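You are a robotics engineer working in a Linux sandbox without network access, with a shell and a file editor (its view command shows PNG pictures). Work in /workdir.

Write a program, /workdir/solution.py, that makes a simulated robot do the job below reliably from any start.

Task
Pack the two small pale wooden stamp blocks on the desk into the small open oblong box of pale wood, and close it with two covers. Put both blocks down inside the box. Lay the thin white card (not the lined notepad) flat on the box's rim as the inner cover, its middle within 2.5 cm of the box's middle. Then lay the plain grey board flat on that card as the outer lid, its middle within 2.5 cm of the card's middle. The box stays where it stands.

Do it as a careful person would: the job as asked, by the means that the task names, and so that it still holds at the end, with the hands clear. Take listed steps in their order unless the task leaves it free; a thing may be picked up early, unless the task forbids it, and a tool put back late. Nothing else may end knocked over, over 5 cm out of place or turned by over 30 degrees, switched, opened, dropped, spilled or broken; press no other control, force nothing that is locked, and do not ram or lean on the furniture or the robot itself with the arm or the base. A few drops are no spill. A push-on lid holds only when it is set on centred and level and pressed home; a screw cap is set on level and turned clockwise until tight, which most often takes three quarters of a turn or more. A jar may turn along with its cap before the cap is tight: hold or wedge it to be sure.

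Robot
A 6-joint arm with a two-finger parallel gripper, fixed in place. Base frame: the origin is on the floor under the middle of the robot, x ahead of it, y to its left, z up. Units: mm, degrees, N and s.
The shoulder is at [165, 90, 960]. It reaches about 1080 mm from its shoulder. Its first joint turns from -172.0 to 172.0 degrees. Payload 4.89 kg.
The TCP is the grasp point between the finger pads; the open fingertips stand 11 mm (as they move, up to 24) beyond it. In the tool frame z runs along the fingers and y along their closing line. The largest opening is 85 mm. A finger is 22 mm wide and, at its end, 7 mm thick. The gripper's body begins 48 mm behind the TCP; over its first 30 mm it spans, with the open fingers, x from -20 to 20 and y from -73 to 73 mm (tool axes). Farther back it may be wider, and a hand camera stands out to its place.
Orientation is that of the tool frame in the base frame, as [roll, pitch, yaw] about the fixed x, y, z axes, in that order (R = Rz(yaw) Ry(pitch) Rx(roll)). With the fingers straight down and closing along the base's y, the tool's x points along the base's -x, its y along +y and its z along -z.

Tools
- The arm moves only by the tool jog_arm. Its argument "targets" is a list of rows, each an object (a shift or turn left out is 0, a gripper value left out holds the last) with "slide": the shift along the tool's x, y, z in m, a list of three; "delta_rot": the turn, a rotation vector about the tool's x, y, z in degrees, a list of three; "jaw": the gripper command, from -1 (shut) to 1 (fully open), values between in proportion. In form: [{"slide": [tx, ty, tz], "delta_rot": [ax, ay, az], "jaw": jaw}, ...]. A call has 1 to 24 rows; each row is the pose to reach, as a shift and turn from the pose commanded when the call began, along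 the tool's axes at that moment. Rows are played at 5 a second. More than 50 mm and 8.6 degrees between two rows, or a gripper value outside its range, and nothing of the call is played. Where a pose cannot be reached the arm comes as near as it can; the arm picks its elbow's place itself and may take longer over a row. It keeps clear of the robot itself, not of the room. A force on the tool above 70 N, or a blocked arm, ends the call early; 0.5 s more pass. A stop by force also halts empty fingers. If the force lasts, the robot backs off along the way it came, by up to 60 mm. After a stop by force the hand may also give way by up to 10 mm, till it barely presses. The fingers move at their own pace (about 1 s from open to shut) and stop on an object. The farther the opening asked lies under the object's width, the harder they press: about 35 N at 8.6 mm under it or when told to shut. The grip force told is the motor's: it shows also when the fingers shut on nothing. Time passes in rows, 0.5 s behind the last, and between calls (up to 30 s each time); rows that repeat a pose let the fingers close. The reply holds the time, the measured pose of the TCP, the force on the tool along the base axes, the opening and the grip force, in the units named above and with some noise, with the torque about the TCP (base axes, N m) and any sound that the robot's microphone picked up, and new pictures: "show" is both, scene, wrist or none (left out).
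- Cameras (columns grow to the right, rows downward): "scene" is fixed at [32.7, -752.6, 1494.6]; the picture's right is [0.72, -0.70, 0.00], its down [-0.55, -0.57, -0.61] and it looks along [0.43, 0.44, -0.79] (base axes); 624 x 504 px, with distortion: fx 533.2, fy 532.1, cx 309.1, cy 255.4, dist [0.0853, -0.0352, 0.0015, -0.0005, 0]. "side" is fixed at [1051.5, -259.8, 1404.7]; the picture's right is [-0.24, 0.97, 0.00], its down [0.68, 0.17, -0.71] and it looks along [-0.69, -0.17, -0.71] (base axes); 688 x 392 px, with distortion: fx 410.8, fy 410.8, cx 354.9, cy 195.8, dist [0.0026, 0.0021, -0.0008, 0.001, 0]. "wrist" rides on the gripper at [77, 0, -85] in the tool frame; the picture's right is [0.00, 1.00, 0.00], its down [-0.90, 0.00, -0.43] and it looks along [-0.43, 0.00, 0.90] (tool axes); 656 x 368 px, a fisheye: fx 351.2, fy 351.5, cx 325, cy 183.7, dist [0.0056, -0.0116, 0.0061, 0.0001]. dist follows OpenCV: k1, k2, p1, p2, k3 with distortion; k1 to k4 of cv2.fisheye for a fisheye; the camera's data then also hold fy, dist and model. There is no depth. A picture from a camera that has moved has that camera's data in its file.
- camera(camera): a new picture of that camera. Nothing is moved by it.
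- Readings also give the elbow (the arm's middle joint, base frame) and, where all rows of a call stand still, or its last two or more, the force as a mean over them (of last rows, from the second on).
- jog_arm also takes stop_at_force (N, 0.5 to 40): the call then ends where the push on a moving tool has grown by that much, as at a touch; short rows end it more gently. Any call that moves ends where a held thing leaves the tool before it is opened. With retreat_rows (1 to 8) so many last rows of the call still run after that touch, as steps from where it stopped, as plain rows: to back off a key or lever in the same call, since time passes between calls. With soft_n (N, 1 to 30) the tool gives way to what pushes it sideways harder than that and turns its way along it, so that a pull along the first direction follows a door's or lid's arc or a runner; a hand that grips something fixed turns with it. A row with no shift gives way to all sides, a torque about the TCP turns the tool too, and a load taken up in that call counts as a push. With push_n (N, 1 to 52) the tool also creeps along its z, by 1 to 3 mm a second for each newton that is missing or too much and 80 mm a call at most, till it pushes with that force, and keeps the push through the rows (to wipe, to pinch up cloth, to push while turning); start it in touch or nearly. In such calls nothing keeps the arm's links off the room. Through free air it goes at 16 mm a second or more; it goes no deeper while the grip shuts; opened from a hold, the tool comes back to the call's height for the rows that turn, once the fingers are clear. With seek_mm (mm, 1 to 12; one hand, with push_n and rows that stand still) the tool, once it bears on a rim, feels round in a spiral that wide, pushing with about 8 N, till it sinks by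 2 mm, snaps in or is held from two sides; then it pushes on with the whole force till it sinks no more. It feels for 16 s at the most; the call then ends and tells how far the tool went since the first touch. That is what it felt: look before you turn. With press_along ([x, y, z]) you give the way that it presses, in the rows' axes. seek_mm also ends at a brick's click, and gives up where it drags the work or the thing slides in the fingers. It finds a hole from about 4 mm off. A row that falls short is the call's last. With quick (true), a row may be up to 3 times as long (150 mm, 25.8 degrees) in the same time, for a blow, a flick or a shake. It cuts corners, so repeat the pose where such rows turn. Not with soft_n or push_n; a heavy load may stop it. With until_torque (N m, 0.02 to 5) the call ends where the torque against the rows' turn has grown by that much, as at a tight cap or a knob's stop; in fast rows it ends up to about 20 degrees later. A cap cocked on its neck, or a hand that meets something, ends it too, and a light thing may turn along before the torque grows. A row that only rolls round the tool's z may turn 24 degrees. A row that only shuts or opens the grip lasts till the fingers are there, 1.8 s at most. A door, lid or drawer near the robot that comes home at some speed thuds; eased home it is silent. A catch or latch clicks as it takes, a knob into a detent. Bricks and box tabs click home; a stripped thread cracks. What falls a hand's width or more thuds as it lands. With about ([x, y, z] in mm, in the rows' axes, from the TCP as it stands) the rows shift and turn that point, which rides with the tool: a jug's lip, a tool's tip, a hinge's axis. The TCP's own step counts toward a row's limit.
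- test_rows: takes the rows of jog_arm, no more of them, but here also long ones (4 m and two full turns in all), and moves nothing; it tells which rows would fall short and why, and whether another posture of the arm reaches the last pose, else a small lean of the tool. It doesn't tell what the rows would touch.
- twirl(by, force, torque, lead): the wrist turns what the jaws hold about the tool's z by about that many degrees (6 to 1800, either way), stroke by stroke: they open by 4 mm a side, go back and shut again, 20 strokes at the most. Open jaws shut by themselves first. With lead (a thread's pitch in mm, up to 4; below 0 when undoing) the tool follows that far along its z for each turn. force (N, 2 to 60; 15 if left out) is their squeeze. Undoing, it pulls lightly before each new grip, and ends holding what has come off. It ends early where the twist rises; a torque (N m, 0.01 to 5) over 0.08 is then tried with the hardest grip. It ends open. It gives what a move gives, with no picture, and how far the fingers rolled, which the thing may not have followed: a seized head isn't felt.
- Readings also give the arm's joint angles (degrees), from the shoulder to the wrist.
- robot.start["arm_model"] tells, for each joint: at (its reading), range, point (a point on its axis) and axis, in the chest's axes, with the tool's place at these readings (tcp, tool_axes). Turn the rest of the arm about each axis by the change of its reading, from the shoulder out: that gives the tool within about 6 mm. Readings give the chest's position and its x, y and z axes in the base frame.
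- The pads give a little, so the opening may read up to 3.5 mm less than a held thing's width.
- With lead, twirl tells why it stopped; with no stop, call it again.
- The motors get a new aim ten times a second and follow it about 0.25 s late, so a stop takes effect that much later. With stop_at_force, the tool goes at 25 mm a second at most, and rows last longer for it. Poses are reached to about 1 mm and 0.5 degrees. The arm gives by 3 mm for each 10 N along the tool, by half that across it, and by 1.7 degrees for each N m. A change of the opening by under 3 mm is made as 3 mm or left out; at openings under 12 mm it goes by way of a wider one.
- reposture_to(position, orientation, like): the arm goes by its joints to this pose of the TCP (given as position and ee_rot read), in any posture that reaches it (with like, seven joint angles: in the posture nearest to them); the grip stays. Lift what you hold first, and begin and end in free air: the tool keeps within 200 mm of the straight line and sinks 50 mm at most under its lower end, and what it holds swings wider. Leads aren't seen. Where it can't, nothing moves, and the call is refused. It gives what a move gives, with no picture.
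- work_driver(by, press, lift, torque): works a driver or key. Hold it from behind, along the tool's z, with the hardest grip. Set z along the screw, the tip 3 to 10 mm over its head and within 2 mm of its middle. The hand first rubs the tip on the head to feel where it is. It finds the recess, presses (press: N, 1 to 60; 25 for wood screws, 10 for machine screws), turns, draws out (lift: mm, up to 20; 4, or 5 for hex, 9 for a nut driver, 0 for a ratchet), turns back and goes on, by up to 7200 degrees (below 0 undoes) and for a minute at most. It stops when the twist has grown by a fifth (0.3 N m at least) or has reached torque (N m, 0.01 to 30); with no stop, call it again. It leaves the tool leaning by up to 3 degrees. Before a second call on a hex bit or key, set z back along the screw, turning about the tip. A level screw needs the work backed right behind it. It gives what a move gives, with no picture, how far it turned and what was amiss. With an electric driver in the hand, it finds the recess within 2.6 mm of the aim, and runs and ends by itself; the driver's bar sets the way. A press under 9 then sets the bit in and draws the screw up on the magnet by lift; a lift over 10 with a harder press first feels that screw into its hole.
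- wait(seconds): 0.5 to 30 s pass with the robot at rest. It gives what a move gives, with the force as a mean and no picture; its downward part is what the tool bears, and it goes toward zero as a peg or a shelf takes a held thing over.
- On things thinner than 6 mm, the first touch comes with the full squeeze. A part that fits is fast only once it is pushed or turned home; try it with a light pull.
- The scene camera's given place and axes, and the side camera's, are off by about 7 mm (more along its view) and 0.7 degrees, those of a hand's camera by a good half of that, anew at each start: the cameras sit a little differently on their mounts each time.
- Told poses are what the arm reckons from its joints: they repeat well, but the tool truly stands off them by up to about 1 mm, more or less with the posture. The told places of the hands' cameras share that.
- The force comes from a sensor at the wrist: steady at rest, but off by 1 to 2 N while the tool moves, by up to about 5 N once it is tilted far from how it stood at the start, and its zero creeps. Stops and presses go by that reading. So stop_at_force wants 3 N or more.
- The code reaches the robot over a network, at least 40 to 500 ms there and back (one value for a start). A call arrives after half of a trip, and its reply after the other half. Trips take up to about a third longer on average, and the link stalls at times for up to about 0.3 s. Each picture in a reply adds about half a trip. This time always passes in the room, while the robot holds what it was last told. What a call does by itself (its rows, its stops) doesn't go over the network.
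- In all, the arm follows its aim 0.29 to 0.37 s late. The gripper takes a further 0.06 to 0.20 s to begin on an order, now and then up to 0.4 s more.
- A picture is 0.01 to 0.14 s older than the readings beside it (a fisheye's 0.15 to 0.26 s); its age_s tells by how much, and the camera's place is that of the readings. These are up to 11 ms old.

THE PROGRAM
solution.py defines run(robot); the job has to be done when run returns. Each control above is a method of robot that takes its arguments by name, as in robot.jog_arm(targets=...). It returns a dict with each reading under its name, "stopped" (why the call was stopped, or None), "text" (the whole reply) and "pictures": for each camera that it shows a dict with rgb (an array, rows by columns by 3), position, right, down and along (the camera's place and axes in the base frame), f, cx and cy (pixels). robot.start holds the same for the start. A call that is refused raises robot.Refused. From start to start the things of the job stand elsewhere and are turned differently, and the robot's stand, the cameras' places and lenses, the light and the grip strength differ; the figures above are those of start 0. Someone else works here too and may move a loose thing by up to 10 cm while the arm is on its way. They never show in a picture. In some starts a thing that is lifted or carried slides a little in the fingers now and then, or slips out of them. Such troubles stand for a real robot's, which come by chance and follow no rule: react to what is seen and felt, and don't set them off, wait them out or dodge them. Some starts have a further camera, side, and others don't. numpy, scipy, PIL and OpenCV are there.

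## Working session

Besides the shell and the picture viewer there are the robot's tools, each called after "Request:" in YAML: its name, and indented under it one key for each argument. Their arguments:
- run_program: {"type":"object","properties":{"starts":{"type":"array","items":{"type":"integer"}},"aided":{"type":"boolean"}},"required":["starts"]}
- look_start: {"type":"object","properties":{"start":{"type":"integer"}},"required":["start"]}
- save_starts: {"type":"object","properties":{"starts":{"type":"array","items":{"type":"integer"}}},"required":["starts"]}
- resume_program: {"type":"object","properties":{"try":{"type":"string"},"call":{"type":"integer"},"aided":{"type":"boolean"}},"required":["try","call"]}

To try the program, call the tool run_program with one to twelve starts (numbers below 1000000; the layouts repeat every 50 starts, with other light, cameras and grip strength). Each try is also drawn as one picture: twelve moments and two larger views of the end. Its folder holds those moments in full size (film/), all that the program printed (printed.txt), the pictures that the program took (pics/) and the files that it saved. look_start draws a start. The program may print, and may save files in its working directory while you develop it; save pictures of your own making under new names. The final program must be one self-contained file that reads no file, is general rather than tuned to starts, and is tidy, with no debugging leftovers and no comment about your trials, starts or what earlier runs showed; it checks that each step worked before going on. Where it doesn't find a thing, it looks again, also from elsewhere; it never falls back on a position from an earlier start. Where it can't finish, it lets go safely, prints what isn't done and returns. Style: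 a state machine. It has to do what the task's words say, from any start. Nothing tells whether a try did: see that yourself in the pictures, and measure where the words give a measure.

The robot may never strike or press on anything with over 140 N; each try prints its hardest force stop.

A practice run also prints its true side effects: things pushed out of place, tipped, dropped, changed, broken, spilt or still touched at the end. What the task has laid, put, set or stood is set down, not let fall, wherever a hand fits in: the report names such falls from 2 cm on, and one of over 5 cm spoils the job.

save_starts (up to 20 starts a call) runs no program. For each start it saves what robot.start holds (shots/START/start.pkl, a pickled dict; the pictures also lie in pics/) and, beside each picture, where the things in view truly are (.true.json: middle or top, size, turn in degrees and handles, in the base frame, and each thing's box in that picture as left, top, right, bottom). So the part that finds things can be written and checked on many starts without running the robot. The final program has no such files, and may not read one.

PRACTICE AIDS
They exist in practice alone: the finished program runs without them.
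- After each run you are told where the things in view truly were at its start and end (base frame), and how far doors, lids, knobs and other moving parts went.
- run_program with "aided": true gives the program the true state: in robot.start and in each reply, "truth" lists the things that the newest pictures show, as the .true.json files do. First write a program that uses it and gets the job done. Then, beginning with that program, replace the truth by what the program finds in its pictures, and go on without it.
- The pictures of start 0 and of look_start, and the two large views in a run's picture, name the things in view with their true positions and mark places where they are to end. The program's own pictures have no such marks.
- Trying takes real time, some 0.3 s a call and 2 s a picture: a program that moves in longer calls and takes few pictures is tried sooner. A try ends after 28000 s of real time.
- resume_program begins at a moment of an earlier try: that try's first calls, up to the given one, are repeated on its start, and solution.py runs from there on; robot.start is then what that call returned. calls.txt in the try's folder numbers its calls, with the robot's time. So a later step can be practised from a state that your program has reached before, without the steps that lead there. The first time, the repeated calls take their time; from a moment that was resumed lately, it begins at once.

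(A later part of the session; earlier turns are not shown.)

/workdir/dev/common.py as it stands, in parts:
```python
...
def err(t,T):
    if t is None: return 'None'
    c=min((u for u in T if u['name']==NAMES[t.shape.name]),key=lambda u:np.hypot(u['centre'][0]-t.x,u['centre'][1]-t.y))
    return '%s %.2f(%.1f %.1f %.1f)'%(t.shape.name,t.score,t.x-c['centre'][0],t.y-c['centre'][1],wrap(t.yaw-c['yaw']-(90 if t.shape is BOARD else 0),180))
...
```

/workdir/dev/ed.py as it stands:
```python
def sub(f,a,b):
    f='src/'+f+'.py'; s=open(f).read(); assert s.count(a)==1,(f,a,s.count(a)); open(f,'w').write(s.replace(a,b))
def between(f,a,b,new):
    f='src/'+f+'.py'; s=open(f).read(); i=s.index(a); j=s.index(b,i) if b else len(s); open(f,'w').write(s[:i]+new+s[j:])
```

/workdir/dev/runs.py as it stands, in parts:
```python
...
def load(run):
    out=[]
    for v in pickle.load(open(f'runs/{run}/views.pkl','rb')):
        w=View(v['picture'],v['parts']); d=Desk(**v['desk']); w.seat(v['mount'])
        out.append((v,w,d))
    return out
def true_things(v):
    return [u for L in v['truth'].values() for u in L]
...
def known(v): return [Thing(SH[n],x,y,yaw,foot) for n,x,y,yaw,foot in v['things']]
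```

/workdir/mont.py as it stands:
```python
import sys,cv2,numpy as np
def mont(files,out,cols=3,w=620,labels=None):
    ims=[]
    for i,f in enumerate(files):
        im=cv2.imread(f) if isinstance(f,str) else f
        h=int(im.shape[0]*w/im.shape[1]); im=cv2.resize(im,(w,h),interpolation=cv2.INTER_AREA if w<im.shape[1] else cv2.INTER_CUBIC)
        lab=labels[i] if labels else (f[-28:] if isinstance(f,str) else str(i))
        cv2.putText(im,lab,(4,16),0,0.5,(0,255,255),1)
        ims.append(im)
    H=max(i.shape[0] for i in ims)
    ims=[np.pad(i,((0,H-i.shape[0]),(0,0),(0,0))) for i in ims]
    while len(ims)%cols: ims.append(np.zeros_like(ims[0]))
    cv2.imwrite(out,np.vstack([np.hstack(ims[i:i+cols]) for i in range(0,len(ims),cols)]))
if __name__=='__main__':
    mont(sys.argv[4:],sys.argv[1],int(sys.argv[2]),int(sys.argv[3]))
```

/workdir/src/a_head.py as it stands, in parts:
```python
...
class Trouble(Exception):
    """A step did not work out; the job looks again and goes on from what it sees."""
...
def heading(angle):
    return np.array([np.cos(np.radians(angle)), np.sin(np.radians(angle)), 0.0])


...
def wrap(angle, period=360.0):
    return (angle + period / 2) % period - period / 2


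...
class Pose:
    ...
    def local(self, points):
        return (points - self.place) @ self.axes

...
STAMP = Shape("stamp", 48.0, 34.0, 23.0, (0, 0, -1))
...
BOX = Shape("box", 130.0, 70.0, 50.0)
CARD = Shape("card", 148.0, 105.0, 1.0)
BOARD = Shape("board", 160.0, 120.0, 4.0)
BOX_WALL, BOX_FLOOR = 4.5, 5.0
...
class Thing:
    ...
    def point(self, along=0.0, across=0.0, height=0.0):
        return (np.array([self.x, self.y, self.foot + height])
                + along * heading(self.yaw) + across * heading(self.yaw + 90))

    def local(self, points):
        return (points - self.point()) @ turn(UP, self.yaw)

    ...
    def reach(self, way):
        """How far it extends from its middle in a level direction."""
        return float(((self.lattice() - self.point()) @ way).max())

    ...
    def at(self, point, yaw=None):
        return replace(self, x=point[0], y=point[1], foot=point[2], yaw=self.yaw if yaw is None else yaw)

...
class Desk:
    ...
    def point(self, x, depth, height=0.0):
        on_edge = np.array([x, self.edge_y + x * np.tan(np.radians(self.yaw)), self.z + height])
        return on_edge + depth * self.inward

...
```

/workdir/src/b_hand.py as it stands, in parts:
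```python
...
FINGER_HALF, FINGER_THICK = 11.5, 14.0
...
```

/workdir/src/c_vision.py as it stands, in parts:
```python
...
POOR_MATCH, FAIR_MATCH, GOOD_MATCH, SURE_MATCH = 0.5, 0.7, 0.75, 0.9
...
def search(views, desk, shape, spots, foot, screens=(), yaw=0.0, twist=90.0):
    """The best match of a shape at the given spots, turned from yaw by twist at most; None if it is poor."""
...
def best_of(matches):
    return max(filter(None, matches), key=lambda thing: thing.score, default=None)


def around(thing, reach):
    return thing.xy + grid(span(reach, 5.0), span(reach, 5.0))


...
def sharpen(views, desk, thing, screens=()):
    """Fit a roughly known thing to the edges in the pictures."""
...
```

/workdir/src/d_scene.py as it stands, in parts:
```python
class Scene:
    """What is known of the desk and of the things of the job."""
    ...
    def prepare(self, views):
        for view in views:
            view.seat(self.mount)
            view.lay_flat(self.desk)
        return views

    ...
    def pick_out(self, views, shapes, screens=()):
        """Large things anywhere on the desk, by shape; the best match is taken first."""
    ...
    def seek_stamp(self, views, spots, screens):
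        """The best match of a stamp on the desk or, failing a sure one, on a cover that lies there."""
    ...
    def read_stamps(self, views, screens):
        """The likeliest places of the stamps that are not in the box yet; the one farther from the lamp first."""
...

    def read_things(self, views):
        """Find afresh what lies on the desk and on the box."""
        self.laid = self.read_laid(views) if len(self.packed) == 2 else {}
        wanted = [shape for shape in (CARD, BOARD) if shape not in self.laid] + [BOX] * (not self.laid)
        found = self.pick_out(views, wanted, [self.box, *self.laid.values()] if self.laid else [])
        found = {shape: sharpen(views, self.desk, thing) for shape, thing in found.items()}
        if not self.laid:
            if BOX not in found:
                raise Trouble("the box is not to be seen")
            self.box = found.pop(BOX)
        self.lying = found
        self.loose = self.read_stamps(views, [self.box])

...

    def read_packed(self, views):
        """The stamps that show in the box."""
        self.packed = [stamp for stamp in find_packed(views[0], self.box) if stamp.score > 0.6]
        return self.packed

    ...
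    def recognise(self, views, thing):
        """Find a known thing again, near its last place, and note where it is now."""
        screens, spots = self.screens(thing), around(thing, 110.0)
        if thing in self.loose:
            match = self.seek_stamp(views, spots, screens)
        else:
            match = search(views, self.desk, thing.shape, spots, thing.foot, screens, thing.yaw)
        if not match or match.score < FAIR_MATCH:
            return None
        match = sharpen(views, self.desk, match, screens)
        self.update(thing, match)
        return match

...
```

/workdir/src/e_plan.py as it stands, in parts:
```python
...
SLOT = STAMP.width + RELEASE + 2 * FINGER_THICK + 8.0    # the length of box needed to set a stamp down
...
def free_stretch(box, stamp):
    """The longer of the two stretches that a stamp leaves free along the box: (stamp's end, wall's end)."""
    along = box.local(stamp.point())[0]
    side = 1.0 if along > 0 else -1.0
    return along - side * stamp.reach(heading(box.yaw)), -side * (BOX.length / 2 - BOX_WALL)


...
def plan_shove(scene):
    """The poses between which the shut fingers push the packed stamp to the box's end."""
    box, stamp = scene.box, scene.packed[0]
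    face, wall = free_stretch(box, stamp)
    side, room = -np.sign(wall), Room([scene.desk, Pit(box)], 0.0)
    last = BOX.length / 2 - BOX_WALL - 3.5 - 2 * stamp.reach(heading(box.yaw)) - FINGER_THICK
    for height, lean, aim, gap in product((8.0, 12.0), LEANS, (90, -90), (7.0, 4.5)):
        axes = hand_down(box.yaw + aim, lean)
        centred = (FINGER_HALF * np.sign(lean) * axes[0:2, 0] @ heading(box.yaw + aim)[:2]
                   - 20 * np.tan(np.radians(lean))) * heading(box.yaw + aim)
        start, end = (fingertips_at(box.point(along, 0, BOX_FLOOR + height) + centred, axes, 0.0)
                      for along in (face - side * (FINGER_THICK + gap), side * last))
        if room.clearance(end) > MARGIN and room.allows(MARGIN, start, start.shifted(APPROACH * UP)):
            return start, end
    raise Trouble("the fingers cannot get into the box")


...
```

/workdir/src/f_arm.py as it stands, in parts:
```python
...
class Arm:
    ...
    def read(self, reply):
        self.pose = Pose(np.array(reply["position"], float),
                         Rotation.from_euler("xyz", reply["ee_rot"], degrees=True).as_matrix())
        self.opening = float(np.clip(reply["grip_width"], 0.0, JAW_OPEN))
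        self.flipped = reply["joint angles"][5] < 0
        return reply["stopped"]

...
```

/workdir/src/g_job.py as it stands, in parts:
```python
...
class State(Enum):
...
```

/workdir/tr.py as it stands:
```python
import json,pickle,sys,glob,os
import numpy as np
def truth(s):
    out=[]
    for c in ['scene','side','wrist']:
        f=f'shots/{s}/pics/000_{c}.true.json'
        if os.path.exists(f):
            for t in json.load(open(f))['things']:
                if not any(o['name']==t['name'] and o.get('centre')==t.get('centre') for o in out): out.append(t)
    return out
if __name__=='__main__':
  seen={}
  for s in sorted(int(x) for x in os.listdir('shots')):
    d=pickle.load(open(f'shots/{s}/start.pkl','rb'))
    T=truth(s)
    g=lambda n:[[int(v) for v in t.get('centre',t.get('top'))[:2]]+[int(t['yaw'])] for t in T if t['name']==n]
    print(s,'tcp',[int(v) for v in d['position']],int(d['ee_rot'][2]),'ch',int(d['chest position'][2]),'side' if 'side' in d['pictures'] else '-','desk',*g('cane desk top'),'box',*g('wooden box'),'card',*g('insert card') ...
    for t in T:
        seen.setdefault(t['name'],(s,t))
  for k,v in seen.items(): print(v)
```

```bash
cd /workdir && cat src/g_job.py; cat dev/hook.py dev/i1.py dev/runs.py dev/g5.py dev/ed.py dev/sum.sh
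```

```text
# ---------------------------------------------------------------- the job

# High above everything on the desk: (x, y, z, heading of the camera, lean).
OVERVIEW = ((380, -550, 1130, 90, -8), (300, -400, 1165, 90, 0), (560, -440, 1110, 40, -10), (480, -630, 1120, 180, 0))
LOOK_DISTANCE = {"stamp": 200.0, "box": 240.0, "card": 290.0, "board": 310.0}
STEPS = ("first stamp in the box", "second stamp in the box", "card on the box", "board on the card")
WELL_CENTRED = 17.0
MOST_VISITS = 10    # to one state, unless the job gets on meanwhile


class State(Enum):
    MAP_DESK = auto()
    SURVEY = auto()
    CHECK_BOX = auto()
    MAKE_ROOM = auto()
    TAKE_STAMP = auto()
    PUT_STAMP = auto()
    SLIDE_COVER = auto()
    TAKE_COVER = auto()
    LAY_COVER = auto()
    CHECK_COVER = auto()
    RETAKE_COVER = auto()
    RECOVER = auto()
    DONE = auto()


class Job:
    """The state machine: each state is the method of its name and returns the next state."""

    def __init__(self, robot):
        self.arm, self.scene = Arm(robot), Scene()
        self.visits = Counter()
        self.steps_done = self.most_done = 0
        self.mapped = False
        self.hold = None        # what the hand carries
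        self.retreat = None     # the pose in free air from which the present piece of work began
        self.errand = None      # how the carried stamp was taken, and where it goes
        self.failed = []        # holds on stamps that came to nothing
        self.doubted = []       # things that did not show from close by

    def run(self):
        state = State.MAP_DESK
        while state is not State.DONE and self.visits[state] < MOST_VISITS:
            self.visits[state] += 1
            try:
                state = getattr(self, state.name.lower())()
            except Exception as setback:    # a failed step, a refused call or a picture that makes no sense
                print(f"{state.name}: {setback}")
                state = State.RECOVER
        try:
            self.let_go()
            self.park()
        except Exception as setback:
            print(f"The hand could not be parked: {setback}")
        print("Done." if state is State.DONE else f"Not done: {', '.join(STEPS[self.steps_done:])}.")

    def note_progress(self, steps_done):
        self.steps_done = steps_done
        if steps_done > self.most_done:
            self.most_done = steps_done
            self.visits.clear()

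    # -- getting about and looking

    def travel(self, goal, opening=None):
        """Go to a pose by a free way, and end with that opening; where the way is narrow, empty jaws shut for it."""
        arm, scene, hold = self.arm, self.scene, self.hold
        self.retreat = None
        for width in [arm.opening] if hold else [opening, min(opening, TAKE_OPENING)]:
            room = Room([scene.desk, *scene.things()], width, hold and hold.load(), arm.flipped)
            way = room.route(arm.pose, goal, scene.desk.inward, 25.0 if hold else 42.0)
            if way:
                break
        else:
            raise Trouble("there is no free way for the arm")
        if width < arm.opening - 5:
            arm.grip(width)
        arm.follow(way, None if hold else width)
        self.retreat = goal
        if not hold and width != opening:
            arm.grip(opening)

    def turn_wrist(self, flipped):
        """Change between the posture that points down and the one that holds things level."""
        if self.arm.flipped != flipped:
            hub = self.scene.desk.point(520, -130, 265)
            poses = {False: Pose(hub, hand_down(90)), True: Pose(hub, hand_level(-65))}
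            self.travel(poses[not flipped], TAKE_OPENING)
            self.retreat = None
            self.arm.reposture(poses[flipped], flipped)

    def park(self):
        if self.scene.desk.known:
            self.turn_wrist(False)
            self.travel(Pose(self.scene.desk.point(450, -100, 280), hand_down(90)), JAW_OPEN)

    def overview(self, attempt):
        """Pictures from high above; each further attempt takes them from other places."""
        arm, views, aside = self.arm, {}, 45.0 * min(attempt, 1) * heading(135 * attempt)
        poses = [Pose(aside + stop[:3], hand_down(*stop[3:])) for stop in OVERVIEW]
        if self.scene.desk.known:
            self.turn_wrist(False)
            self.travel(poses[1], JAW_OPEN)
        else:
            arm.move(arm.pose.shifted(max(poses[1].place[2] - arm.pose.place[2], 0) * UP), 40.0, JAW_OPEN)
            arm.move(Pose(poses[1].place, arm.pose.axes), 42.0)
        self.retreat = None
        for index in (1, 2, 0, 3):
            arm.follow(Room([], JAW_OPEN).swing(arm.pose, poses[index], 42.0))
            views[index] = arm.view()
        return [views[index] for index in sorted(views)]

    def look_at(self, thing, attempt=0, distance=None):
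        poses = viewpoints(self.scene, thing, distance or LOOK_DISTANCE[thing.shape.name], self.arm.flipped)
        if not poses:
            raise Trouble(f"there is no place from which to see the {thing.shape.name}")
        self.travel(poses[3 * attempt % len(poses)], looking_opening(self.arm.flipped))
        return self.scene.prepare([self.arm.view()])

    def locate(self, thing, first_attempt=0):
        """Where a thing is now; if one look does not show it, others from elsewhere follow."""
        scene = self.scene
        for attempt in range(first_attempt, first_attempt + 3):
            views = self.look_at(thing, attempt)
            found = scene.recognise(views, thing)
            if found in scene.loose and found.shape is not STAMP:   # it takes two views to tell how it is tipped
                thing, found = found, scene.recognise(views + self.look_at(found, attempt + 1), found)
            if found:
                return found
        if thing in scene.loose:
            scene.phantoms.append(thing)
        raise Trouble(f"the {thing.shape.name} is not where it was")

    def still_there(self, thing):
        """Whether a last look from close by has a thing in its place, or a full look has already settled that doubt."""
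        view = self.arm.view(self.hold and self.hold.load())
        if self.scene.confirm(view, thing) or any(old.gap_to(thing) < 5 for old in self.doubted):
            return True
        self.doubted.append(thing)
        return False

    def feel_height(self, spot):
        arm, touch = self.arm, fingertips_at(spot, hand_down(90), 0.0)
        self.travel(touch.shifted(APPROACH * UP), 0.0)
        if arm.feel(touch.shifted(10 * UP), 5.0) < 3.0 and arm.feel(touch.shifted(-25 * UP), 1.5) < 1.5:
            raise Trouble("the fingers found no desk")
        height = arm.pose.place[2] - fingertip(0.0)
        arm.move(self.retreat)
        return height

    def let_go(self):
        """Put back what the hand still holds, and get clear."""
        arm, hold = self.arm, self.hold
        if hold and arm.holds(hold.width):
            arm.feel(arm.pose.shifted(15 * UP), 5.0, 15.0)
            self.travel(hold.pose.shifted(APPROACH * UP))
            arm.feel(hold.pose, 4.0)
            arm.grip(hold.width + 12.0)
            if arm.flipped:
                self.retreat = arm.pose.back(BITE + 20)
        self.hold = None
        retreat, self.retreat = self.retreat, None
        if retreat:
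            arm.feel(retreat, 5.0, 15.0)

    # -- the states

    def map_desk(self):
        """Learn the desk, feel its height, and calibrate the camera from near by."""
        views = self.overview(self.visits[State.MAP_DESK] - 1)
        scene = self.scene = Scene()
        scene.read_desk(views)
        scene.read_things(views)
        heights = []
        for x in (450.0, 300.0, 600.0):
            heights.append(self.feel_height(free_spots(scene, np.array([x, scene.desk.edge_y]))[0]))
            if min(heights) < DESK_HEIGHT + 2.0:    # anything higher may be a thing that lies there now
                break
        scene.set_height(min(heights))
        self.mapped = True
        for thing in (scene.box, *scene.loose):
            views += self.look_at(thing)
        scene.recalibrate(views)
        return State.CHECK_BOX

    def survey(self):
        """Look over the whole desk again, and each time from one more new side."""
        scene, visits = self.scene, self.visits[State.SURVEY]
        views = scene.prepare(self.overview(visits - 1)) + self.look_at(scene.box, visits, 330.0)
        scene.read_things(views)
        return State.CHECK_COVER if scene.laid else State.CHECK_BOX

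    def check_box(self):
        scene = self.scene
        expected = len(scene.packed)
        for attempt in range(3):
            views = self.look_at(scene.box, attempt)
            if scene.recognise(views, scene.box) and len(scene.read_packed(views)) >= expected:
                break
        else:
            raise Trouble("the box does not hold what it should")
        self.note_progress(len(scene.packed))
        if len(scene.packed) == 2:
            return State.SLIDE_COVER
        if scene.packed and abs(np.subtract(*free_stretch(scene.box, scene.packed[0]))) < SLOT:
            return State.MAKE_ROOM
        return State.TAKE_STAMP

    def make_room(self):
        arm = self.arm
        start, end = plan_shove(self.scene)
        self.travel(start.shifted(APPROACH * UP), 0.0)
        if arm.feel(start, 4.0) > 3.0:
            raise Trouble("the fingers met something on their way into the box")
        arm.feel(end, 2.5)
        arm.move(start, 10.0)
        arm.move(start.shifted(APPROACH * UP))
        return State.CHECK_BOX

    def take_stamp(self):
        arm, scene = self.arm, self.scene
        if not scene.loose:
            raise Trouble("a stamp is missing")
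        stamp = self.locate(scene.loose[0], len(self.failed))
        self.errand = plan_stamp(scene, stamp, arm.pose, self.failed)
        pinch = self.errand[0]
        hold, opening = pinch.hold(stamp), pinch.opening(stamp)
        self.travel(hold.pose.back(APPROACH), opening)
        if not self.still_there(stamp):
            return State.TAKE_STAMP
        self.failed.append(hold)
        arm.move(hold.pose.back(APPROACH - 15))
        if arm.feel(hold.pose, 4.0) > 5.0:
            raise Trouble("the fingers met something beside the stamp")
        if not arm.holds(hold.width):
            arm.grip(opening)
            raise Trouble("the fingers did not close on the stamp")
        self.failed.pop()
        self.hold = replace(hold, pose=arm.pose)
        scene.loose.remove(stamp)
        arm.follow(arm.pose.through(plan_lift(scene, hold), 10.0))
        return State.PUT_STAMP

    def put_stamp(self):
        """Lower the stamp till it stands; it may hang lower in the fingers than it was taken."""
        arm, scene, (pinch, goal, entry) = self.arm, self.scene, self.errand
        hold, inside = pinch.carried(self.hold), goal.foot > scene.desk.z + 1
        pose, low = hold.pose_for(goal), hold.pose_for(goal.at(entry))
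        self.travel(low.shifted(APPROACH * UP))
        if inside and not self.still_there(scene.box):
            raise Trouble("the box does not show in its place")
        if arm.feel(low.shifted(-2 * UP), 2.5, 3.0) > 19.0:
            raise Trouble("the stamp met something on its way down")
        sideways = pose.place - low.place
        if np.linalg.norm(sideways) > 1.0:
            arm.move(arm.pose.shifted(5 * UP))
            arm.feel(arm.pose.shifted(sideways), 3.0)
            arm.feel(arm.pose.shifted(-5 * UP), 1.5, 3.0)
        arm.grip(hold.width + RELEASE)
        self.hold = None
        (scene.packed if inside else scene.loose).insert(0, goal)
        arm.follow(arm.pose.through([pose.shifted(20 * UP), low.shifted(20 * UP), low.shifted(APPROACH * UP)], 7.0))
        return State.CHECK_BOX if inside else State.TAKE_STAMP

    def next_cover(self):
        shape = BOARD if CARD in self.scene.laid else CARD
        if shape not in self.scene.lying:
            raise Trouble(f"the {shape.name} is missing")
        return self.scene.lying[shape]

    def slide_cover(self):
        """Slide the next cover under two fingertips until it overhangs the desk's edge."""
        arm, scene = self.arm, self.scene
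        self.turn_wrist(False)
        cover = self.locate(self.next_cover())
        if plan_take(scene, cover, scene.things(cover), 1.5):
            return State.TAKE_COVER
        hold, shift = plan_slide(scene, cover)
        self.travel(hold.pose.shifted(APPROACH * UP), hold.width)
        arm.move(hold.pose.shifted(12 * UP))
        if not 2.0 < arm.feel(hold.pose.shifted(-6 * UP), 1.5) < 10.0:
            raise Trouble(f"the fingertips did not come down on the {cover.shape.name}")
        if self.still_there(cover):
            arm.slide(shift, 6.0)
            scene.update(cover, cover.at(cover.point() + shift))
        arm.move(arm.pose.shifted(APPROACH * UP))
        return State.SLIDE_COVER

    def clasp(self, hold, pose, opening):
        """Slip the fingers round a cover's overhang and shut them."""
        arm, name = self.arm, hold.thing.shape.name
        self.travel(pose.shifted(-(BITE + 20) * hold.pose.axes[:, 2]), opening)
        if arm.feel(pose, 4.0, 5.0) > 3.0:
            raise Trouble(f"the fingers met something at the {name}")
        if not arm.holds(hold.width):
            arm.grip(opening)
            raise Trouble(f"the fingers did not close on the {name}")
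        self.hold, self.retreat = hold, None

    def take_cover(self):
        scene = self.scene
        self.turn_wrist(True)
        cover = self.locate(self.next_cover())
        hold = plan_take(scene, cover, scene.things(cover))
        if not hold:
            return State.SLIDE_COVER
        self.clasp(hold, hold.pose.shifted(0.8 * UP), TAKE_OPENING)
        del scene.lying[cover.shape]
        self.arm.move(hold.pose.shifted(85 * UP), 10.0)
        return State.LAY_COVER

    def lay_cover(self):
        arm, scene = self.arm, self.scene
        pose, opening, goal = plan_lay(scene, self.hold)
        self.travel(pose.shifted(30 * UP))
        if arm.feel(pose, 2.5, 5.0) > 4.0:
            raise Trouble(f"the {goal.shape.name} met something on its way down")
        arm.grip(opening)
        self.hold, scene.laid[goal.shape] = None, goal
        self.retreat = arm.pose.shifted(-40 * heading(bearing(pose.axes[:, 2])))
        arm.move(self.retreat, 5.0)
        return State.CHECK_COVER

    def top_cover(self):
        return self.scene.laid.get(BOARD) or self.scene.laid[CARD]

    def check_cover(self):
        self.turn_wrist(False)
        cover = self.locate(self.top_cover())
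        if cover.gap_to(self.scene.support(cover.shape)) > WELL_CENTRED:
            return State.RETAKE_COVER
        self.note_progress(2 + len(self.scene.laid))
        return State.DONE if cover.shape is BOARD else State.SLIDE_COVER

    def retake_cover(self):
        cover = self.top_cover()
        hold, pose, opening = plan_retake(self.scene, cover)
        self.turn_wrist(True)
        self.clasp(hold, pose, opening)
        del self.scene.laid[cover.shape]
        self.arm.move(pose.shifted(30 * UP), 10.0)
        return State.LAY_COVER

    def recover(self):
        self.let_go()
        return State.SURVEY if self.mapped else State.MAP_DESK


def run(robot):
    Job(robot).run()


# ======== dev hook ========
import pickle as _pk, time as _tm, traceback as _tb
_N={'card':'insert card','board':'cover board','box':'wooden box','stamp':'wooden stamp'}
_LOG=open('log.txt','w'); _T={}; _ALL={}; _H={}; _VIEWS=[]; _CALLS=[0]; _NOW=[0.0]
def _log(*a):
    print(*a,file=_LOG,flush=True)
def _err(t):
    if t is None: return 'None'
    s=str(t.shape.rubber and t.shape is not STAMP and (t.shape.height,) or '')+'%s@(%.0f,%.0f,%.0f,y%.0f) s%.2f'%(t.shape.name,t.x,t.y,t.foot,t.yaw,t.score)
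    c=_T.get(_N[t.shape.name])
    if not c: return s
    c=min(c,key=lambda u:np.hypot(u['centre'][0]-t.x,u['centre'][1]-t.y))
    return s+' e(%.1f %.1f %.1f)'%(t.x-c['centre'][0],t.y-c['centre'][1],wrap(t.yaw-c['yaw']-(90 if t.shape is BOARD else 0),180))
class _Spy:
    def __init__(s,r): s._r=r; s.start=r.start; s.Refused=r.Refused; s._note(r.start)
    def _note(s,d):
        new={}
        for t in d.get('truth') or []:
            if t['name'] in _N.values(): new.setdefault(t['name'],[]).append(t)
        for k,v in new.items():
            f=lambda L:[(u['centre'],u['yaw'],u['tilt']) for u in L]
            ch=[x for x in f(v) if x not in f(_T.get(k,[]))]
            job=_JOB[0]; hold=job and job.hold
            if hold and _N[hold.thing.shape.name]==k and 'position' in d:
                P=Pose(np.array(d['position']),Rotation.from_euler('xyz',d['ee_rot'],degrees=True).as_matrix())
                u=min(f(v),key=lambda x:np.linalg.norm(P.place-x[0])); loc=P.local(np.array(u[0]))
                if _H.get('h') is not hold: _H.update(h=hold,loc=hold.pose.local(hold.thing.point(height=hold.thing.shape.height/2)),n=0)
                if np.linalg.norm(loc-_H['loc'])>(2.5 if _H['n'] else 5): _log('** SLID',k,_STATE[0],'#',_CALLS[0],(loc-_H['loc']).round(1),u)
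                _H.update(loc=loc,n=1); ch=[x for x in ch if x!=u]
            for x in ch:
                old=min(f(_ALL.get(k,[])) or [x],key=lambda o:np.linalg.norm(np.subtract(o[0],x[0]))); dist=np.linalg.norm(np.subtract(old[0],x[0]))
                mine=(_STATE[0]=='slide_cover' and 'position' in d and np.linalg.norm(np.subtract(d['position'],x[0]))<95) or _STATE[0]=='make_room' or (k=='wooden stamp' and dist>115)
                _log('** MOVED' if dist>6 and not mine else '      truth',k,x,*(['from',old,_STATE[0],'#',_CALLS[0]] if dist>6 and not mine else []))
            _ALL[k]=v if len(v)>=len(_ALL.get(k,[])) else v+[max(_ALL[k],key=lambda o:np.linalg.norm(np.subtract(o['centre'],v[0]['centre'])))]
        _T.update(new)
    def __getattr__(s,name):
        fn=getattr(s._r,name)
        def call(**kw):
            _CALLS[0]+=1
            d=fn(**kw); _NOW[0]=d.get('t',_NOW[0])
            if 'position' in d:
                _log('   #%d %s n%d %s t%.0f p%s F%s w%.1f q%s %s'%(_CALLS[0],name[:3],len(kw.get('targets',[])),{k:v for k,v in kw.items() if k in('stop_at_force','push_n')} or '',d['t'],d['position'],d['ft_force'],d['grip_width'],[int(x) for x in np.delete(d['joint angles'],2)],(d['stopped'] or '')[:60]))
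                for line in d['text'].split('\n'):
                    if line.split(':')[0] not in ('t','position','ee_rot','ft_force','ft_torque','grip_width','gripper_force','joint angles','elbow','chest position','chest axes','stopped','truth','mean force',"joints allow a turn about the tool's z of") and not line.startswith('stopped in'): _log('      |',line[:200])
            else: _log('   #%d %s'%(_CALLS[0],name))
            s._note(d)
            return d
        return call
def _wrap(cls,name,after):
    old=getattr(cls,name)
    def new(self,*a,**k):
        r=old(self,*a,**k); after(self,r,*a); return r
    setattr(cls,name,new)
_wrap(Scene,'recognise',lambda s,r,v,t:_log('  recognise',t.shape.name,_err(r)))
_wrap(Scene,'read_packed',lambda s,r,v:_log('  packed',*[_err(t) for t in r]))
_wrap(Scene,'read_things',lambda s,r,v:_log('  things',*[_err(t) for t in s.things()]))
_wrap(Scene,'recalibrate',lambda s,r,v:_log('  recal',np.round(s.mount,1),'z',s.desk.z,*[_err(t) for t in s.things()]))
_wrap(Scene,'read_desk',lambda s,r,v:_log('  desk',s.desk,np.round(s.mount,1)))
def _saveview(arm,view,*a):
    import copy
    _VIEWS.append(dict(call=_CALLS[0],state=_STATE[0],place=arm.pose.place,axes=arm.pose.axes,opening=arm.opening,picture=view.picture,parts=view.hand_parts,truth=copy.deepcopy(_T),
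        desk=dict(vars(_JOB[0].scene.desk)),mount=_JOB[0].scene.mount,things=[(t.shape.name,t.x,t.y,t.yaw,t.foot) for t in _JOB[0].scene.things()]))
_wrap(Arm,'view',_saveview)
_STATE=['']; _JOB=[None]; _SEQ=[]
def _state(name):
    old=getattr(Job,name)
    def new(self):
        _STATE[0]=name; _SEQ.append(''.join(w[0] for w in name.split('_')).upper() if name!='check_cover' else 'CC'); _SEQ[-1]=_SEQ[-1]; _log('==',name,'call',_CALLS[0],'t',_NOW[0])
        try: return old(self)
        except Exception as e:
            _log('!!',repr(e))
            if not isinstance(e,Trouble): _log(_tb.format_exc()); print('NOT A TROUBLE',repr(e))
            raise
    setattr(Job,name,new)
for _s in State:
    if hasattr(Job,_s.name.lower()): _state(_s.name.lower())
def _spyfn(name,show):
    old=globals()[name]
    def new(*a,**k):
        r=old(*a,**k); _log('  ',name,show(r)); return r
    globals()[name]=new
_spyfn('plan_stamp',lambda r:r and r[0])
_wrap(Scene,'confirm',lambda s,r,v,t:_log('  confirm',t.shape.name,r))
_spyfn('plan_slide',lambda r:(r[0].pose.place.round(),r[1].round(),r[0].width,r[0].pose.axes[:,2].round(2),round(bearing(r[0].pose.axes[:,0]))))
_spyfn('plan_lay',lambda r:(r[0].place.round(1),r[0].axes[:,2].round(2),r[1]))
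def run(robot):
    t0=_tm.time(); job=_JOB[0]=Job(_Spy(robot))
    try: job.run()
    except Exception: _log(_tb.format_exc()); print(_tb.format_exc()[-600:])
    _log('SEQ',*_SEQ); print(' '.join(_SEQ),'| t %.0f calls %d pics %d real %.0f'%(_NOW[0],_CALLS[0],len(_VIEWS),_tm.time()-t0))
    _pk.dump(_VIEWS,open('views.pkl','wb'))
exec(open('dev/runs.py').read())
import glob
def sides(w,d,t,reach=3.0):
    P,N=outline(t.shape,np.array([[t.x,t.y,t.yaw]]),t.foot,w.place,7); i,o=w.cell(P-N*reach),w.cell(P+N*reach)
    dp=w.pale.take(i)-w.pale.take(o); db=w.bright.take(i)-w.bright.take(o)
    return [(w.not_cane.take(o)[0,k].round(1),(w.pale.take(i)-w.plain.take(o))[0,k].round(2),np.hypot(dp,.6*db)[0,k].round(3)) for k in range(4)]
if __name__=='__main__':
  for v,w,d in load('021_start89'):
    if v['call'] in(225,227,229):
        w.lay_flat(d); b=[t for t in known(v) if t.shape is BOARD][0]
        m=search([w],d,BOARD,around(b,110),b.foot,[],b.yaw); print(v['call'],m and (round(m.score,2),round(m.x),round(m.y),round(m.yaw)),'cane',round(w.cane,2))
        if m and v['call']!=227:
            for s in sides(w,d,m): print('   ',*s)
# helpers for offline tests on saved views
exec(open('dev/common.py').read())
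def load(run):
    out=[]
    for v in pickle.load(open(f'runs/{run}/views.pkl','rb')):
        w=View(v['picture'],v['parts']); d=Desk(**v['desk']); w.seat(v['mount'])
        out.append((v,w,d))
    return out
def true_things(v):
    return [u for L in v['truth'].values() for u in L]
SH={'card':CARD,'board':BOARD,'box':BOX,'stamp':STAMP}
def known(v): return [Thing(SH[n],x,y,yaw,foot) for n,x,y,yaw,foot in v['things']]
# full recognition on the cover cases
exec(open('dev/g4.py').read().split("if __name__")[0])
NM={STAMP:'up',STAMP_ON_SIDE:'side',STAMP_ON_END:'end',STAMP_ON_BACK:'back'}
def mkscene(v,d):
    s=Scene(); s.desk=d; s.mount=v['mount']; K=known(v); s.box=[t for t in K if t.shape is BOX][0]
    s.lying={t.shape:t for t in K if t.shape in(CARD,BOARD)}; s.packed=[t for t in K if t.shape is STAMP and t.gap_to(s.box)<50]; return s
def show(m,t):
    if not m: return 'None'
    return '%s%s %.2f(%.0f %.0f %.0f)'%('' if m.shape is t.shape and m.gap_to(t)<5 else '!!',NM[m.shape],m.score,m.x-t.x,m.y-t.y,wrap(m.yaw-t.yaw,180 if t.shape is STAMP else 360))
if __name__=='__main__':
  for run in sys.argv[1:] or RUNS+['015_start17','015_start19','015_start24']:
    if run[:3]=='016': V,C=cases(run); ov=[x for x in V if x[0]['state']=='OV']
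    else:
        V=load(run); k={'17':(71,80,STAMP,470,-571,95),'19':(40,49,STAMP,484,-502,100),'24':(41,51,STAMP_ON_BACK,544,-464,2)}[run[-2:]]
        ov=[x for x in V if k[0]<=x[0]['call']<=k[1]][:5]; C=[(Thing(k[2],*k[3:],736),'card')]; V=[]
    s=mkscene(ov[0][0],ov[0][2]); t0=time.time(); s.read_things(s.prepare([x[1] for x in ov]))
    print(run,'%.0fs'%(time.time()-t0),[(k.name,round(c.score,2)) for k,c in s.lying.items()],['%s %.2f (%.0f %.0f)'%(NM[m.shape],m.score,m.x,m.y) for m in s.loose])
    for n,(t,name) in enumerate(C):
        m=min(s.loose,key=t.gap_to); out=['   ',name,NM[t.shape],'OV',show(m,t)]
        for v,w,d in V:
            if v['state']=='close%d'%n:
                keep=list(s.loose); r=s.recognise(s.prepare([w]),m); out+=['|',show(r,t)]; s.loose=keep
            if v['state']=='confirm%d'%n and r: s.update(m,r); out+=['confirm',s.confirm(w,r)]; s.update(r,m)
        keep=list(s.loose); out+=['|| both',show(s.recognise(s.prepare([w for v,w,d in V if v['state']=='close%d'%n]),m),t)] if V else []; s.loose=keep
        print(*out,flush=True)
def sub(f,a,b):
    f='src/'+f+'.py'; s=open(f).read(); assert s.count(a)==1,(f,a,s.count(a)); open(f,'w').write(s.replace(a,b))
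def between(f,a,b,new):
    f='src/'+f+'.py'; s=open(f).read(); i=s.index(a); j=s.index(b,i) if b else len(s); open(f,'w').write(s[:i]+new+s[j:])
#!/bin/bash
# sum.sh run : the notable log lines
grep -v '^   #\|truth\|      |\|== recover\|== check_box\|recognise box\|confirm.*True\|  desk' /workdir/runs/$1/log.txt | cut -c1-${W:-170} | sed -n "${2:-1,200}p"
```

```bash
cd /workdir && cat dev/show.py dev/common.py && python3 dev/i1.py && python3 dev/show.py 021_start89 225 229
```

```text
# show.py run call... -> v/a.png
import pickle,cv2,numpy as np,sys
sys.path.insert(0,'.'); from mont import mont
ims=[];lab=[]
for a in sys.argv[1:]:
    if 'start' in a: run=a; V=pickle.load(open(f'runs/{run}/views.pkl','rb')); continue
    for v in V:
        if v['call']==int(a): ims.append(np.ascontiguousarray(np.asarray(v['picture']['rgb'])[...,::-1])); lab.append(run[4:]+' #'+a+' '+v['state'])
mont(ims,'v/a.png',2,520,lab)
import sys,time,pickle,glob,os; sys.path.insert(0,'.')
from tr import truth
from mont import mont
exec(''.join(open(f).read() for f in sorted(glob.glob('src/[a-z]_*.py'))))
def parts(p,R,w,pad=6):
    out=[]
    for side in (-1,1):
        for sp in finger_spheres(w,side):
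            pts=(sp[:,None,:3]+(sp[:,None,3:]+pad)*np.vstack([np.eye(3),-np.eye(3)])).reshape(-1,3)
            out.append(pts@R.T+p)
    return out
NAMES={'card':'insert card','board':'cover board','box':'wooden box','stamp':'wooden stamp'}
def err(t,T):
    if t is None: return 'None'
    c=min((u for u in T if u['name']==NAMES[t.shape.name]),key=lambda u:np.hypot(u['centre'][0]-t.x,u['centre'][1]-t.y))
    return '%s %.2f(%.1f %.1f %.1f)'%(t.shape.name,t.score,t.x-c['centre'][0],t.y-c['centre'][1],wrap(t.yaw-c['yaw']-(90 if t.shape is BOARD else 0),180))
def survey_views(s):
    L=pickle.load(open(f'runs/006_start{s}/log.pkl','rb'))
    return [View(l[3]['pictures']['wrist'],parts(l[1],l[2],85)) for l in L]
225 (0.53, 641, -503, -82) cane 0.52
    [0. 0. 0. 0. 0. 0. 0.] [0.4  0.42 0.38 0.42 0.43 0.47 0.39] [0.521 0.599 0.496 0.741 0.807 0.757 0.441]
    [1. 1. 1. 1. 1. 1. 0.] [ 0.11  0.16 -0.03 -0.    0.   -0.01  0.43] [0.114 0.31  0.028 0.004 0.    0.008 0.461]
    [1. 1. 1. 1. 1. 1. 1.] [0.07 0.09 0.12 0.17 0.17 0.17 0.07] [0.237 0.151 0.131 0.175 0.169 0.166 0.072]
    [0. 1. 1. 1. 1. 1. 0.] [ 0.48  0.   -0.   -0.    0.    0.    0.17] [0.61  0.001 0.001 0.001 0.002 0.001 0.255]
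227 (0.55, 644, -501, -83) cane 0.54
229 (0.6, 642, -500, -83) cane 0.54
    [0.  0.  0.  0.  0.2 0.  0.2] [0.35 0.33 0.39 0.32 0.29 0.3  0.29] [0.39  0.4   0.563 0.453 0.523 0.6   0.616]
    [0.8 0.3 1.  1.  1.  1.  0. ] [ 0.22  0.26 -0.08 -0.06 -0.03 -0.05  0.38] [0.218 0.365 0.086 0.062 0.028 0.061 0.41 ]
    [1. 1. 1. 1. 1. 1. 1.] [0.12 0.1  0.15 0.13 0.11 0.13 0.13] [0.122 0.098 0.156 0.128 0.113 0.129 0.124]
    [0. 1. 1. 1. 1. 1. 0.] [ 0.4  -0.02 -0.02 -0.01 -0.03 -0.06  0.27] [0.449 0.018 0.02  0.009 0.03  0.063 0.281]
```

View /workdir/v/a.png

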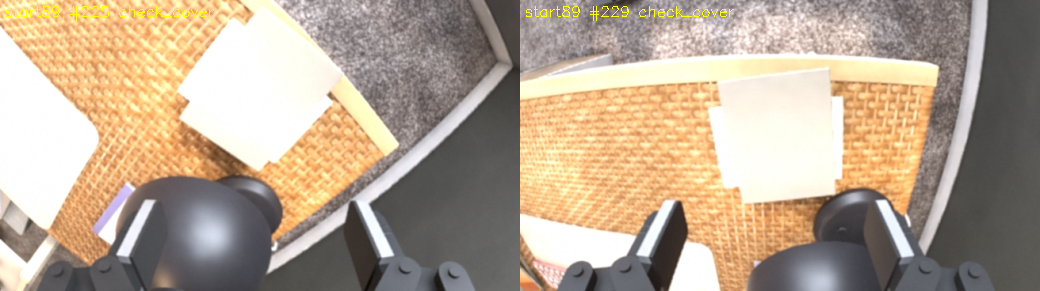

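```bash
cd /workdir && cp -r src /tmp/src_before_022 && cat > /tmp/e1.py <<'EOF'
exec(open('dev/ed.py').read())
sub('e_plan',"""    last = BOX.length / 2 - BOX_WALL - 3.5 - 2 * stamp.reach(heading(box.yaw)) - FINGER_THICK
""","""    extent = STAMP.width if abs(wrap(stamp.yaw - box.yaw, 180)) > 45 else STAMP.length
    last = BOX.length / 2 - BOX_WALL - 3.5 - extent - FINGER_THICK
""")
sub('g_job',"""        if scene.packed and abs(np.subtract(*free_stretch(scene.box, scene.packed[0]))) < SLOT:
            return State.MAKE_ROOM
        return State.TAKE_STAMP
""","""        crowded = scene.packed and abs(np.subtract(*free_stretch(scene.box, scene.packed[0]))) < SLOT
        return State.MAKE_ROOM if crowded and self.visits[State.MAKE_ROOM] < MOST_SHOVES else State.TAKE_STAMP
""")
sub('g_job',"""MOST_VISITS = 10 ""","""MOST_SHOVES = 4
MOST_VISITS = 10 """)
between('d_scene','    def read_things(self, views):','    def read_packed(','''    def seek_lid(self, views, spots):
        """The best match of the board on the card; in a bright light the card's ends look just like it."""
        card = self.laid[CARD]
        ends = [replace(card.at(card.point(along)), shape=replace(CARD, length=24.0)) for along in (-62, 62)]
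        return best_of(search(views, self.desk, BOARD, spots, card.top, screens) for screens in ([], ends))

    def read_things(self, views):
        """Find afresh what lies on the desk and on the box."""
        laid = self.read_laid(views) if len(self.packed) == 2 else {}
        wanted = [shape for shape in (CARD, BOARD) if shape not in laid] + [BOX] * (not laid)
        found = self.pick_out(views, wanted, [self.box, *laid.values()] if laid else [])
        found = {shape: sharpen(views, self.desk, thing) for shape, thing in found.items()}
        if not laid:
            if BOX not in found or found[BOX].score < FAIR_MATCH:
                raise Trouble("the box is not to be seen")
            self.box = found.pop(BOX)
        self.lying, self.laid = found, laid
        self.loose = self.read_stamps(views, [self.box])

    def read_laid(self, views):
        """The covers that lie on the box; the board hides most of the card."""
        spots = around(self.box, 70.0)
        board = CARD in self.laid and self.seek_lid(views, spots)
        if board and board.score > GOOD_MATCH:
            return {CARD: self.laid[CARD], BOARD: board}
        card = search(views, self.desk, CARD, spots, self.box.top)
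        return {CARD: card} if card and card.score > GOOD_MATCH else {}

''')
sub('d_scene',"""            match = self.seek_stamp(views, spots, screens)
        else:
""","""            match = self.seek_stamp(views, spots, screens)
        elif thing is self.laid.get(BOARD):
            match = self.seek_lid(views, spots)
        else:
""")
EOF
python3 /tmp/e1.py
grep -h '  things' runs/0{14,15,17,18,19,20,21}_*/log.txt | grep -o 'box@[^ ]* s[0-9.]* e([^)]*)' | awk '{print $2, $3,$4,$5}' | sort | head -12
cat > dev/j1.py <<'EOF'
exec(open('dev/runs.py').read())
from multiprocessing import Pool
def one(run):
    out=[]
    try: V=load(run)
    except Exception as e: return out
    for v,w,d in V:
        if v['state']!='check_cover': continue
        K=known(v); box=[t for t in K if t.shape is BOX][0]
        s=Scene(); s.desk=d; s.mount=v['mount']; s.box=box
        s.laid={t.shape:t for t in K if t.shape in (CARD,BOARD) and t.foot>d.z+20}
        s.prepare([w])
        if BOARD in s.laid:
            b=s.laid[BOARD]; old=search([w],d,BOARD,around(b,110),b.foot,[],b.yaw); t0=time.time(); m=s.recognise([w],b)
            out.append('%s #%d lid old %.2f new %s %.1fs'%(run,v['call'],old.score if old else 0,err(m,true_things(v)),time.time()-t0))
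        else:
            m=s.seek_lid([w],around(box,110)); out.append('%s #%d NOLID %.2f'%(run,v['call'],m.score if m else 0))
    return out
if __name__=='__main__':
    runs=sorted(os.path.basename(p) for p in glob.glob('runs/0[12]*_start*') if os.path.basename(p)[:3] in('017','018','019','020','021'))
    with Pool(4) as P: R=sum(P.map(one,runs),[])
    print('NOLID',sorted(r.split()[-1] for r in R if 'NOLID' in r)[-8:],sum('NOLID' in r for r in R))
    for r in R:
        if 'NOLID' not in r: print(r)
EOF
nproc; time python3 dev/j1.py
```

```text
s0.51 e(-682.6 -26.6 82.0)
s0.51 e(-685.1 -26.4 79.6)
s0.51 e(205.8 -219.6 45.7)
s0.51 e(219.4 -198.6 58.9)
s0.52 e(-683.9 -103.1 78.5)
s0.53 e(-683.9 -133.1 77.9)
s0.53 e(-776.0 -140.3 81.8)
s0.53 e(-780.4 -35.6 82.0)
s0.53 e(198.0 -164.1 -2.6)
s0.54 e(-781.9 -32.6 87.4)
s0.55 e(-687.3 -138.1 80.9)
s0.55 e(-776.4 -35.6 81.4)
2
NOLID ['0.75', '0.75', '0.76', '0.76', '0.77', '0.78', '0.78', '0.78'] 43
017_start29 #168 lid old 0.85 new board 0.87(-0.6 -2.2 0.3) 1.6s
017_start30 #173 lid old 0.85 new board 0.85(-0.9 0.3 -0.2) 1.3s
017_start31 #221 lid old 0.84 new board 0.84(0.3 1.6 0.2) 1.2s
017_start32 #163 lid old 0.84 new board 0.87(-1.2 0.4 0.1) 1.3s
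017_start34 #333 lid old 0.81 new board 0.83(-1.7 0.6 -0.5) 1.6s
017_start36 #207 lid old 0.85 new board 0.86(-0.7 1.0 -0.3) 1.2s
018_start50 #125 lid old 0.85 new board 0.85(-1.3 -1.3 0.3) 1.3s
018_start51 #140 lid old 0.83 new board 0.84(0.1 0.3 -0.1) 1.4s
018_start53 #135 lid old 0.85 new board 0.85(-1.0 0.0 -0.6) 1.1s
018_start54 #169 lid old 0.86 new board 0.91(-0.6 1.6 0.6) 1.1s
018_start56 #154 lid old 0.82 new board 0.82(1.0 -0.1 0.2) 1.0s
018_start60 #131 lid old 0.85 new board 0.88(-2.5 0.3 0.2) 0.9s
018_start65 #170 lid old 0.81 new board 0.87(-0.2 -0.0 0.1) 1.0s
018_start72 #168 lid old 0.89 new board 0.90(0.7 1.6 0.2) 0.8s
018_start78 #154 lid old 0.84 new board 0.87(0.9 2.5 -0.5) 1.1s
018_start83 #196 lid old 0.85 new board 0.85(0.5 -0.3 0.1) 1.0s
019_start52 #159 lid old 0.86 new board 0.90(0.5 -0.6 0.2) 0.6s
019_start55 #131 lid old 0.85 new board 0.85(0.7 0.8 0.2) 1.2s
019_start57 #130 lid old 0.86 new board 0.90(-1.6 -0.8 0.1) 0.9s
019_start58 #159 lid old 0.86 new board 0.92(-0.3 0.3 -0.4) 1.1s
019_start59 #136 lid old 0.90 new board 0.98(0.1 -0.5 -0.1) 0.8s
019_start61 #157 lid old 0.85 new board 0.90(-1.3 0.7 0.0) 0.8s
019_start62 #145 lid old 0.85 new board 0.85(0.3 0.1 0.1) 0.9s
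019_start63 #139 lid old 0.83 new board 0.86(0.6 1.5 0.4) 1.7s
019_start85 #154 lid old 0.85 new board 0.85(1.2 0.9 -0.0) 1.2s
019_start87 #146 lid old 0.82 new board 0.84(-1.5 0.1 -0.1) 1.6s
020_start64 #139 lid old 0.85 new board 0.88(0.7 -0.0 0.2) 1.1s
020_start66 #153 lid old 0.85 new board 0.85(-0.0 0.9 0.0) 1.4s
020_start67 #132 lid old 0.86 new board 0.90(-1.0 1.0 -0.0) 1.0s
020_start68 #122 lid old 0.86 new board 0.86(0.5 -0.4 0.7) 1.1s
020_start69 #124 lid old 0.83 new board 0.83(0.6 0.7 -0.0) 1.5s
020_start70 #139 lid old 0.85 new board 0.85(-2.0 2.2 -0.2) 0.9s
020_start71 #152 lid old 0.91 new board 1.00(2.1 -0.6 0.0) 0.5s
020_start73 #153 lid old 0.82 new board 0.87(0.4 1.7 -0.2) 1.4s
020_start74 #146 lid old 0.85 new board 0.88(0.9 0.1 -0.4) 0.7s
020_start88 #166 lid old 0.85 new board 0.85(-2.3 0.9 -0.3) 1.0s
021_start76 #193 lid old 0.85 new board 0.85(-0.2 1.1 -0.5) 0.5s
021_start77 #210 lid old 0.82 new board 0.84(-0.6 0.9 0.2) 0.8s
021_start79 #233 lid old 0.82 new board 0.84(-0.9 0.4 0.0) 0.7s
021_start80 #203 lid old 0.84 new board 0.84(-2.1 2.7 -0.2) 0.7s
021_start89 #225 lid old 0.53 new board 0.88(-2.5 1.1 -0.2) 0.5s
021_start89 #227 lid old 0.55 new board 0.82(-1.5 1.3 -0.2) 0.5s
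021_start89 #229 lid old 0.60 new board 0.90(-2.4 1.4 -0.2) 0.6s
real	0m37.655s
user	1m9.638s
sys	0m4.187s
```

```bash
cd /workdir && cat > dev/j2.py <<'EOF'
exec(open('dev/runs.py').read())
from multiprocessing import Pool
def one(run):
    out=[]
    try: V=load(run)
    except Exception as e: return out
    for v,w,d in V:
        if v['state']!='check_cover': continue
        K=known(v); box=[t for t in K if t.shape is BOX][0]
        s=Scene(); s.desk=d; s.mount=v['mount']; s.box=box
        s.laid={t.shape:t for t in K if t.shape in (CARD,BOARD) and t.foot>d.z+20}
        s.prepare([w])
        if BOARD not in s.laid:
            c=s.laid[CARD]
            m=s.seek_lid([w],around(box,110)); o=search([w],d,BOARD,around(box,110),c.top)
            f=lambda m:'%.2f %s %.0f'%(m.score,c.local(m.point())[:2].round(),wrap(m.yaw-c.yaw,180)) if m else '0'
            out.append('%s | old %s  %s #%d'%(f(m),f(o),run,v['call']))
    return out
if __name__=='__main__':
    runs=sorted(os.path.basename(p) for p in glob.glob('runs/0[12]*_start*') if os.path.basename(p)[:3] in('017','018','019','020','021'))
    with Pool(2) as P: R=sum(P.map(one,runs),[])
    print(*sorted(R)[::-1][:24],sep='\n')
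EOF
python3 dev/j2.py;  grep -h '  things' runs/0{14,15,17,18,19,20,21}_*/log.txt | grep -o 'box@[^ ]* s[0-9.]* e([^)]*)' | awk '{print $2, $3,$4,$5}' | sort | sed -n 13,30p
```

```text
0.78 [-5. 29.] -90 | old 0.62 [-5.  9.] 1  017_start36 #161
0.78 [-4. 27.] -88 | old 0.63 [-16.  25.] -87  020_start88 #129
0.78 [ 3. 26.] -88 | old 0.63 [-14.  26.] -88  021_start76 #154
0.77 [-16.  25.] -88 | old 0.64 [8. 7.] 2  021_start80 #166
0.76 [-15.  23.] 88 | old 0.61 [-15.  23.] 88  018_start60 #93
0.76 [ 5. 32.] 86 | old 0.60 [10.  7.] 0  019_start55 #93
0.75 [-6. 26.] -87 | old 0.63 [ 6. 13.] -5  017_start30 #136
0.75 [-4. 27.] -88 | old 0.68 [3. 8.] 0  018_start53 #107
0.75 [-0. 27.] 89 | old 0.60 [-6. 11.] -2  019_start85 #116
0.74 [5. 8.] -1 | old 0.74 [5. 8.] -1  018_start51 #111
0.74 [-13.  31.] -89 | old 0.63 [-13.  31.] -89  018_start83 #168
0.73 [ 0. 24.] -89 | old 0.59 [-16.  25.] -89  019_start57 #93
0.72 [-7.  9.] -2 | old 0.72 [-7.  9.] -2  018_start50 #96
0.72 [-10.  -8.] -4 | old 0.72 [-10.  -8.] -4  018_start72 #130
0.71 [ 5. 32.] -89 | old 0.57 [-14.  28.] -88  017_start31 #184
0.71 [ 3. 25.] -88 | old 0.60 [-17.  28.] -88  020_start64 #93
0.68 [-6. 31.] -85 | old 0.55 [-11.  31.] 89  017_start32 #144
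0.66 [-4. 29.] -86 | old 0.58 [-19.  28.] -87  017_start32 #93
0.66 [-2. 25.] 90 | old 0.58 [-15.  26.] -87  019_start52 #130
0.66 [ 3. 33.] -88 | old 0.62 [-14.  31.] 90  020_start74 #117
0.65 [6. 7.] -2 | old 0.65 [6. 7.] -2  017_start34 #296
0.65 [ 3. 26.] -85 | old 0.62 [-16.  27.] -88  019_start62 #116
0.64 [-3. 30.] 90 | old 0.60 [-14.  33.] 90  018_start56 #117
0.64 [-2. 27.] -87 | old 0.52 [10.  6.] -2  021_start79 #194
s0.55 e(-776.8 -147.5 81.8)
s0.55 e(-784.5 -147.7 77.5)
s0.87 e(0.9 -0.4 0.2)
s0.88 e(-0.6 2.7 0.0)
s0.88 e(-1.4 2.5 0.2)
s0.88 e(0.3 0.3 0.1)
s0.88 e(0.6 -0.1 0.1)
s0.88 e(1.1 2.2 0.1)
s0.88 e(1.8 -0.3 -0.0)
s0.89 e(-0.1 0.4 -0.0)
s0.89 e(-0.2 1.7 0.2)
s0.89 e(-0.3 -0.9 -0.2)
s0.89 e(-0.4 -0.4 -0.1)
s0.89 e(-0.4 0.1 -0.0)
s0.89 e(0.1 -0.2 -0.2)
s0.89 e(0.1 -0.4 0.0)
s0.89 e(0.2 -0.8 -0.1)
s0.89 e(0.2 0.3 0.1)
```

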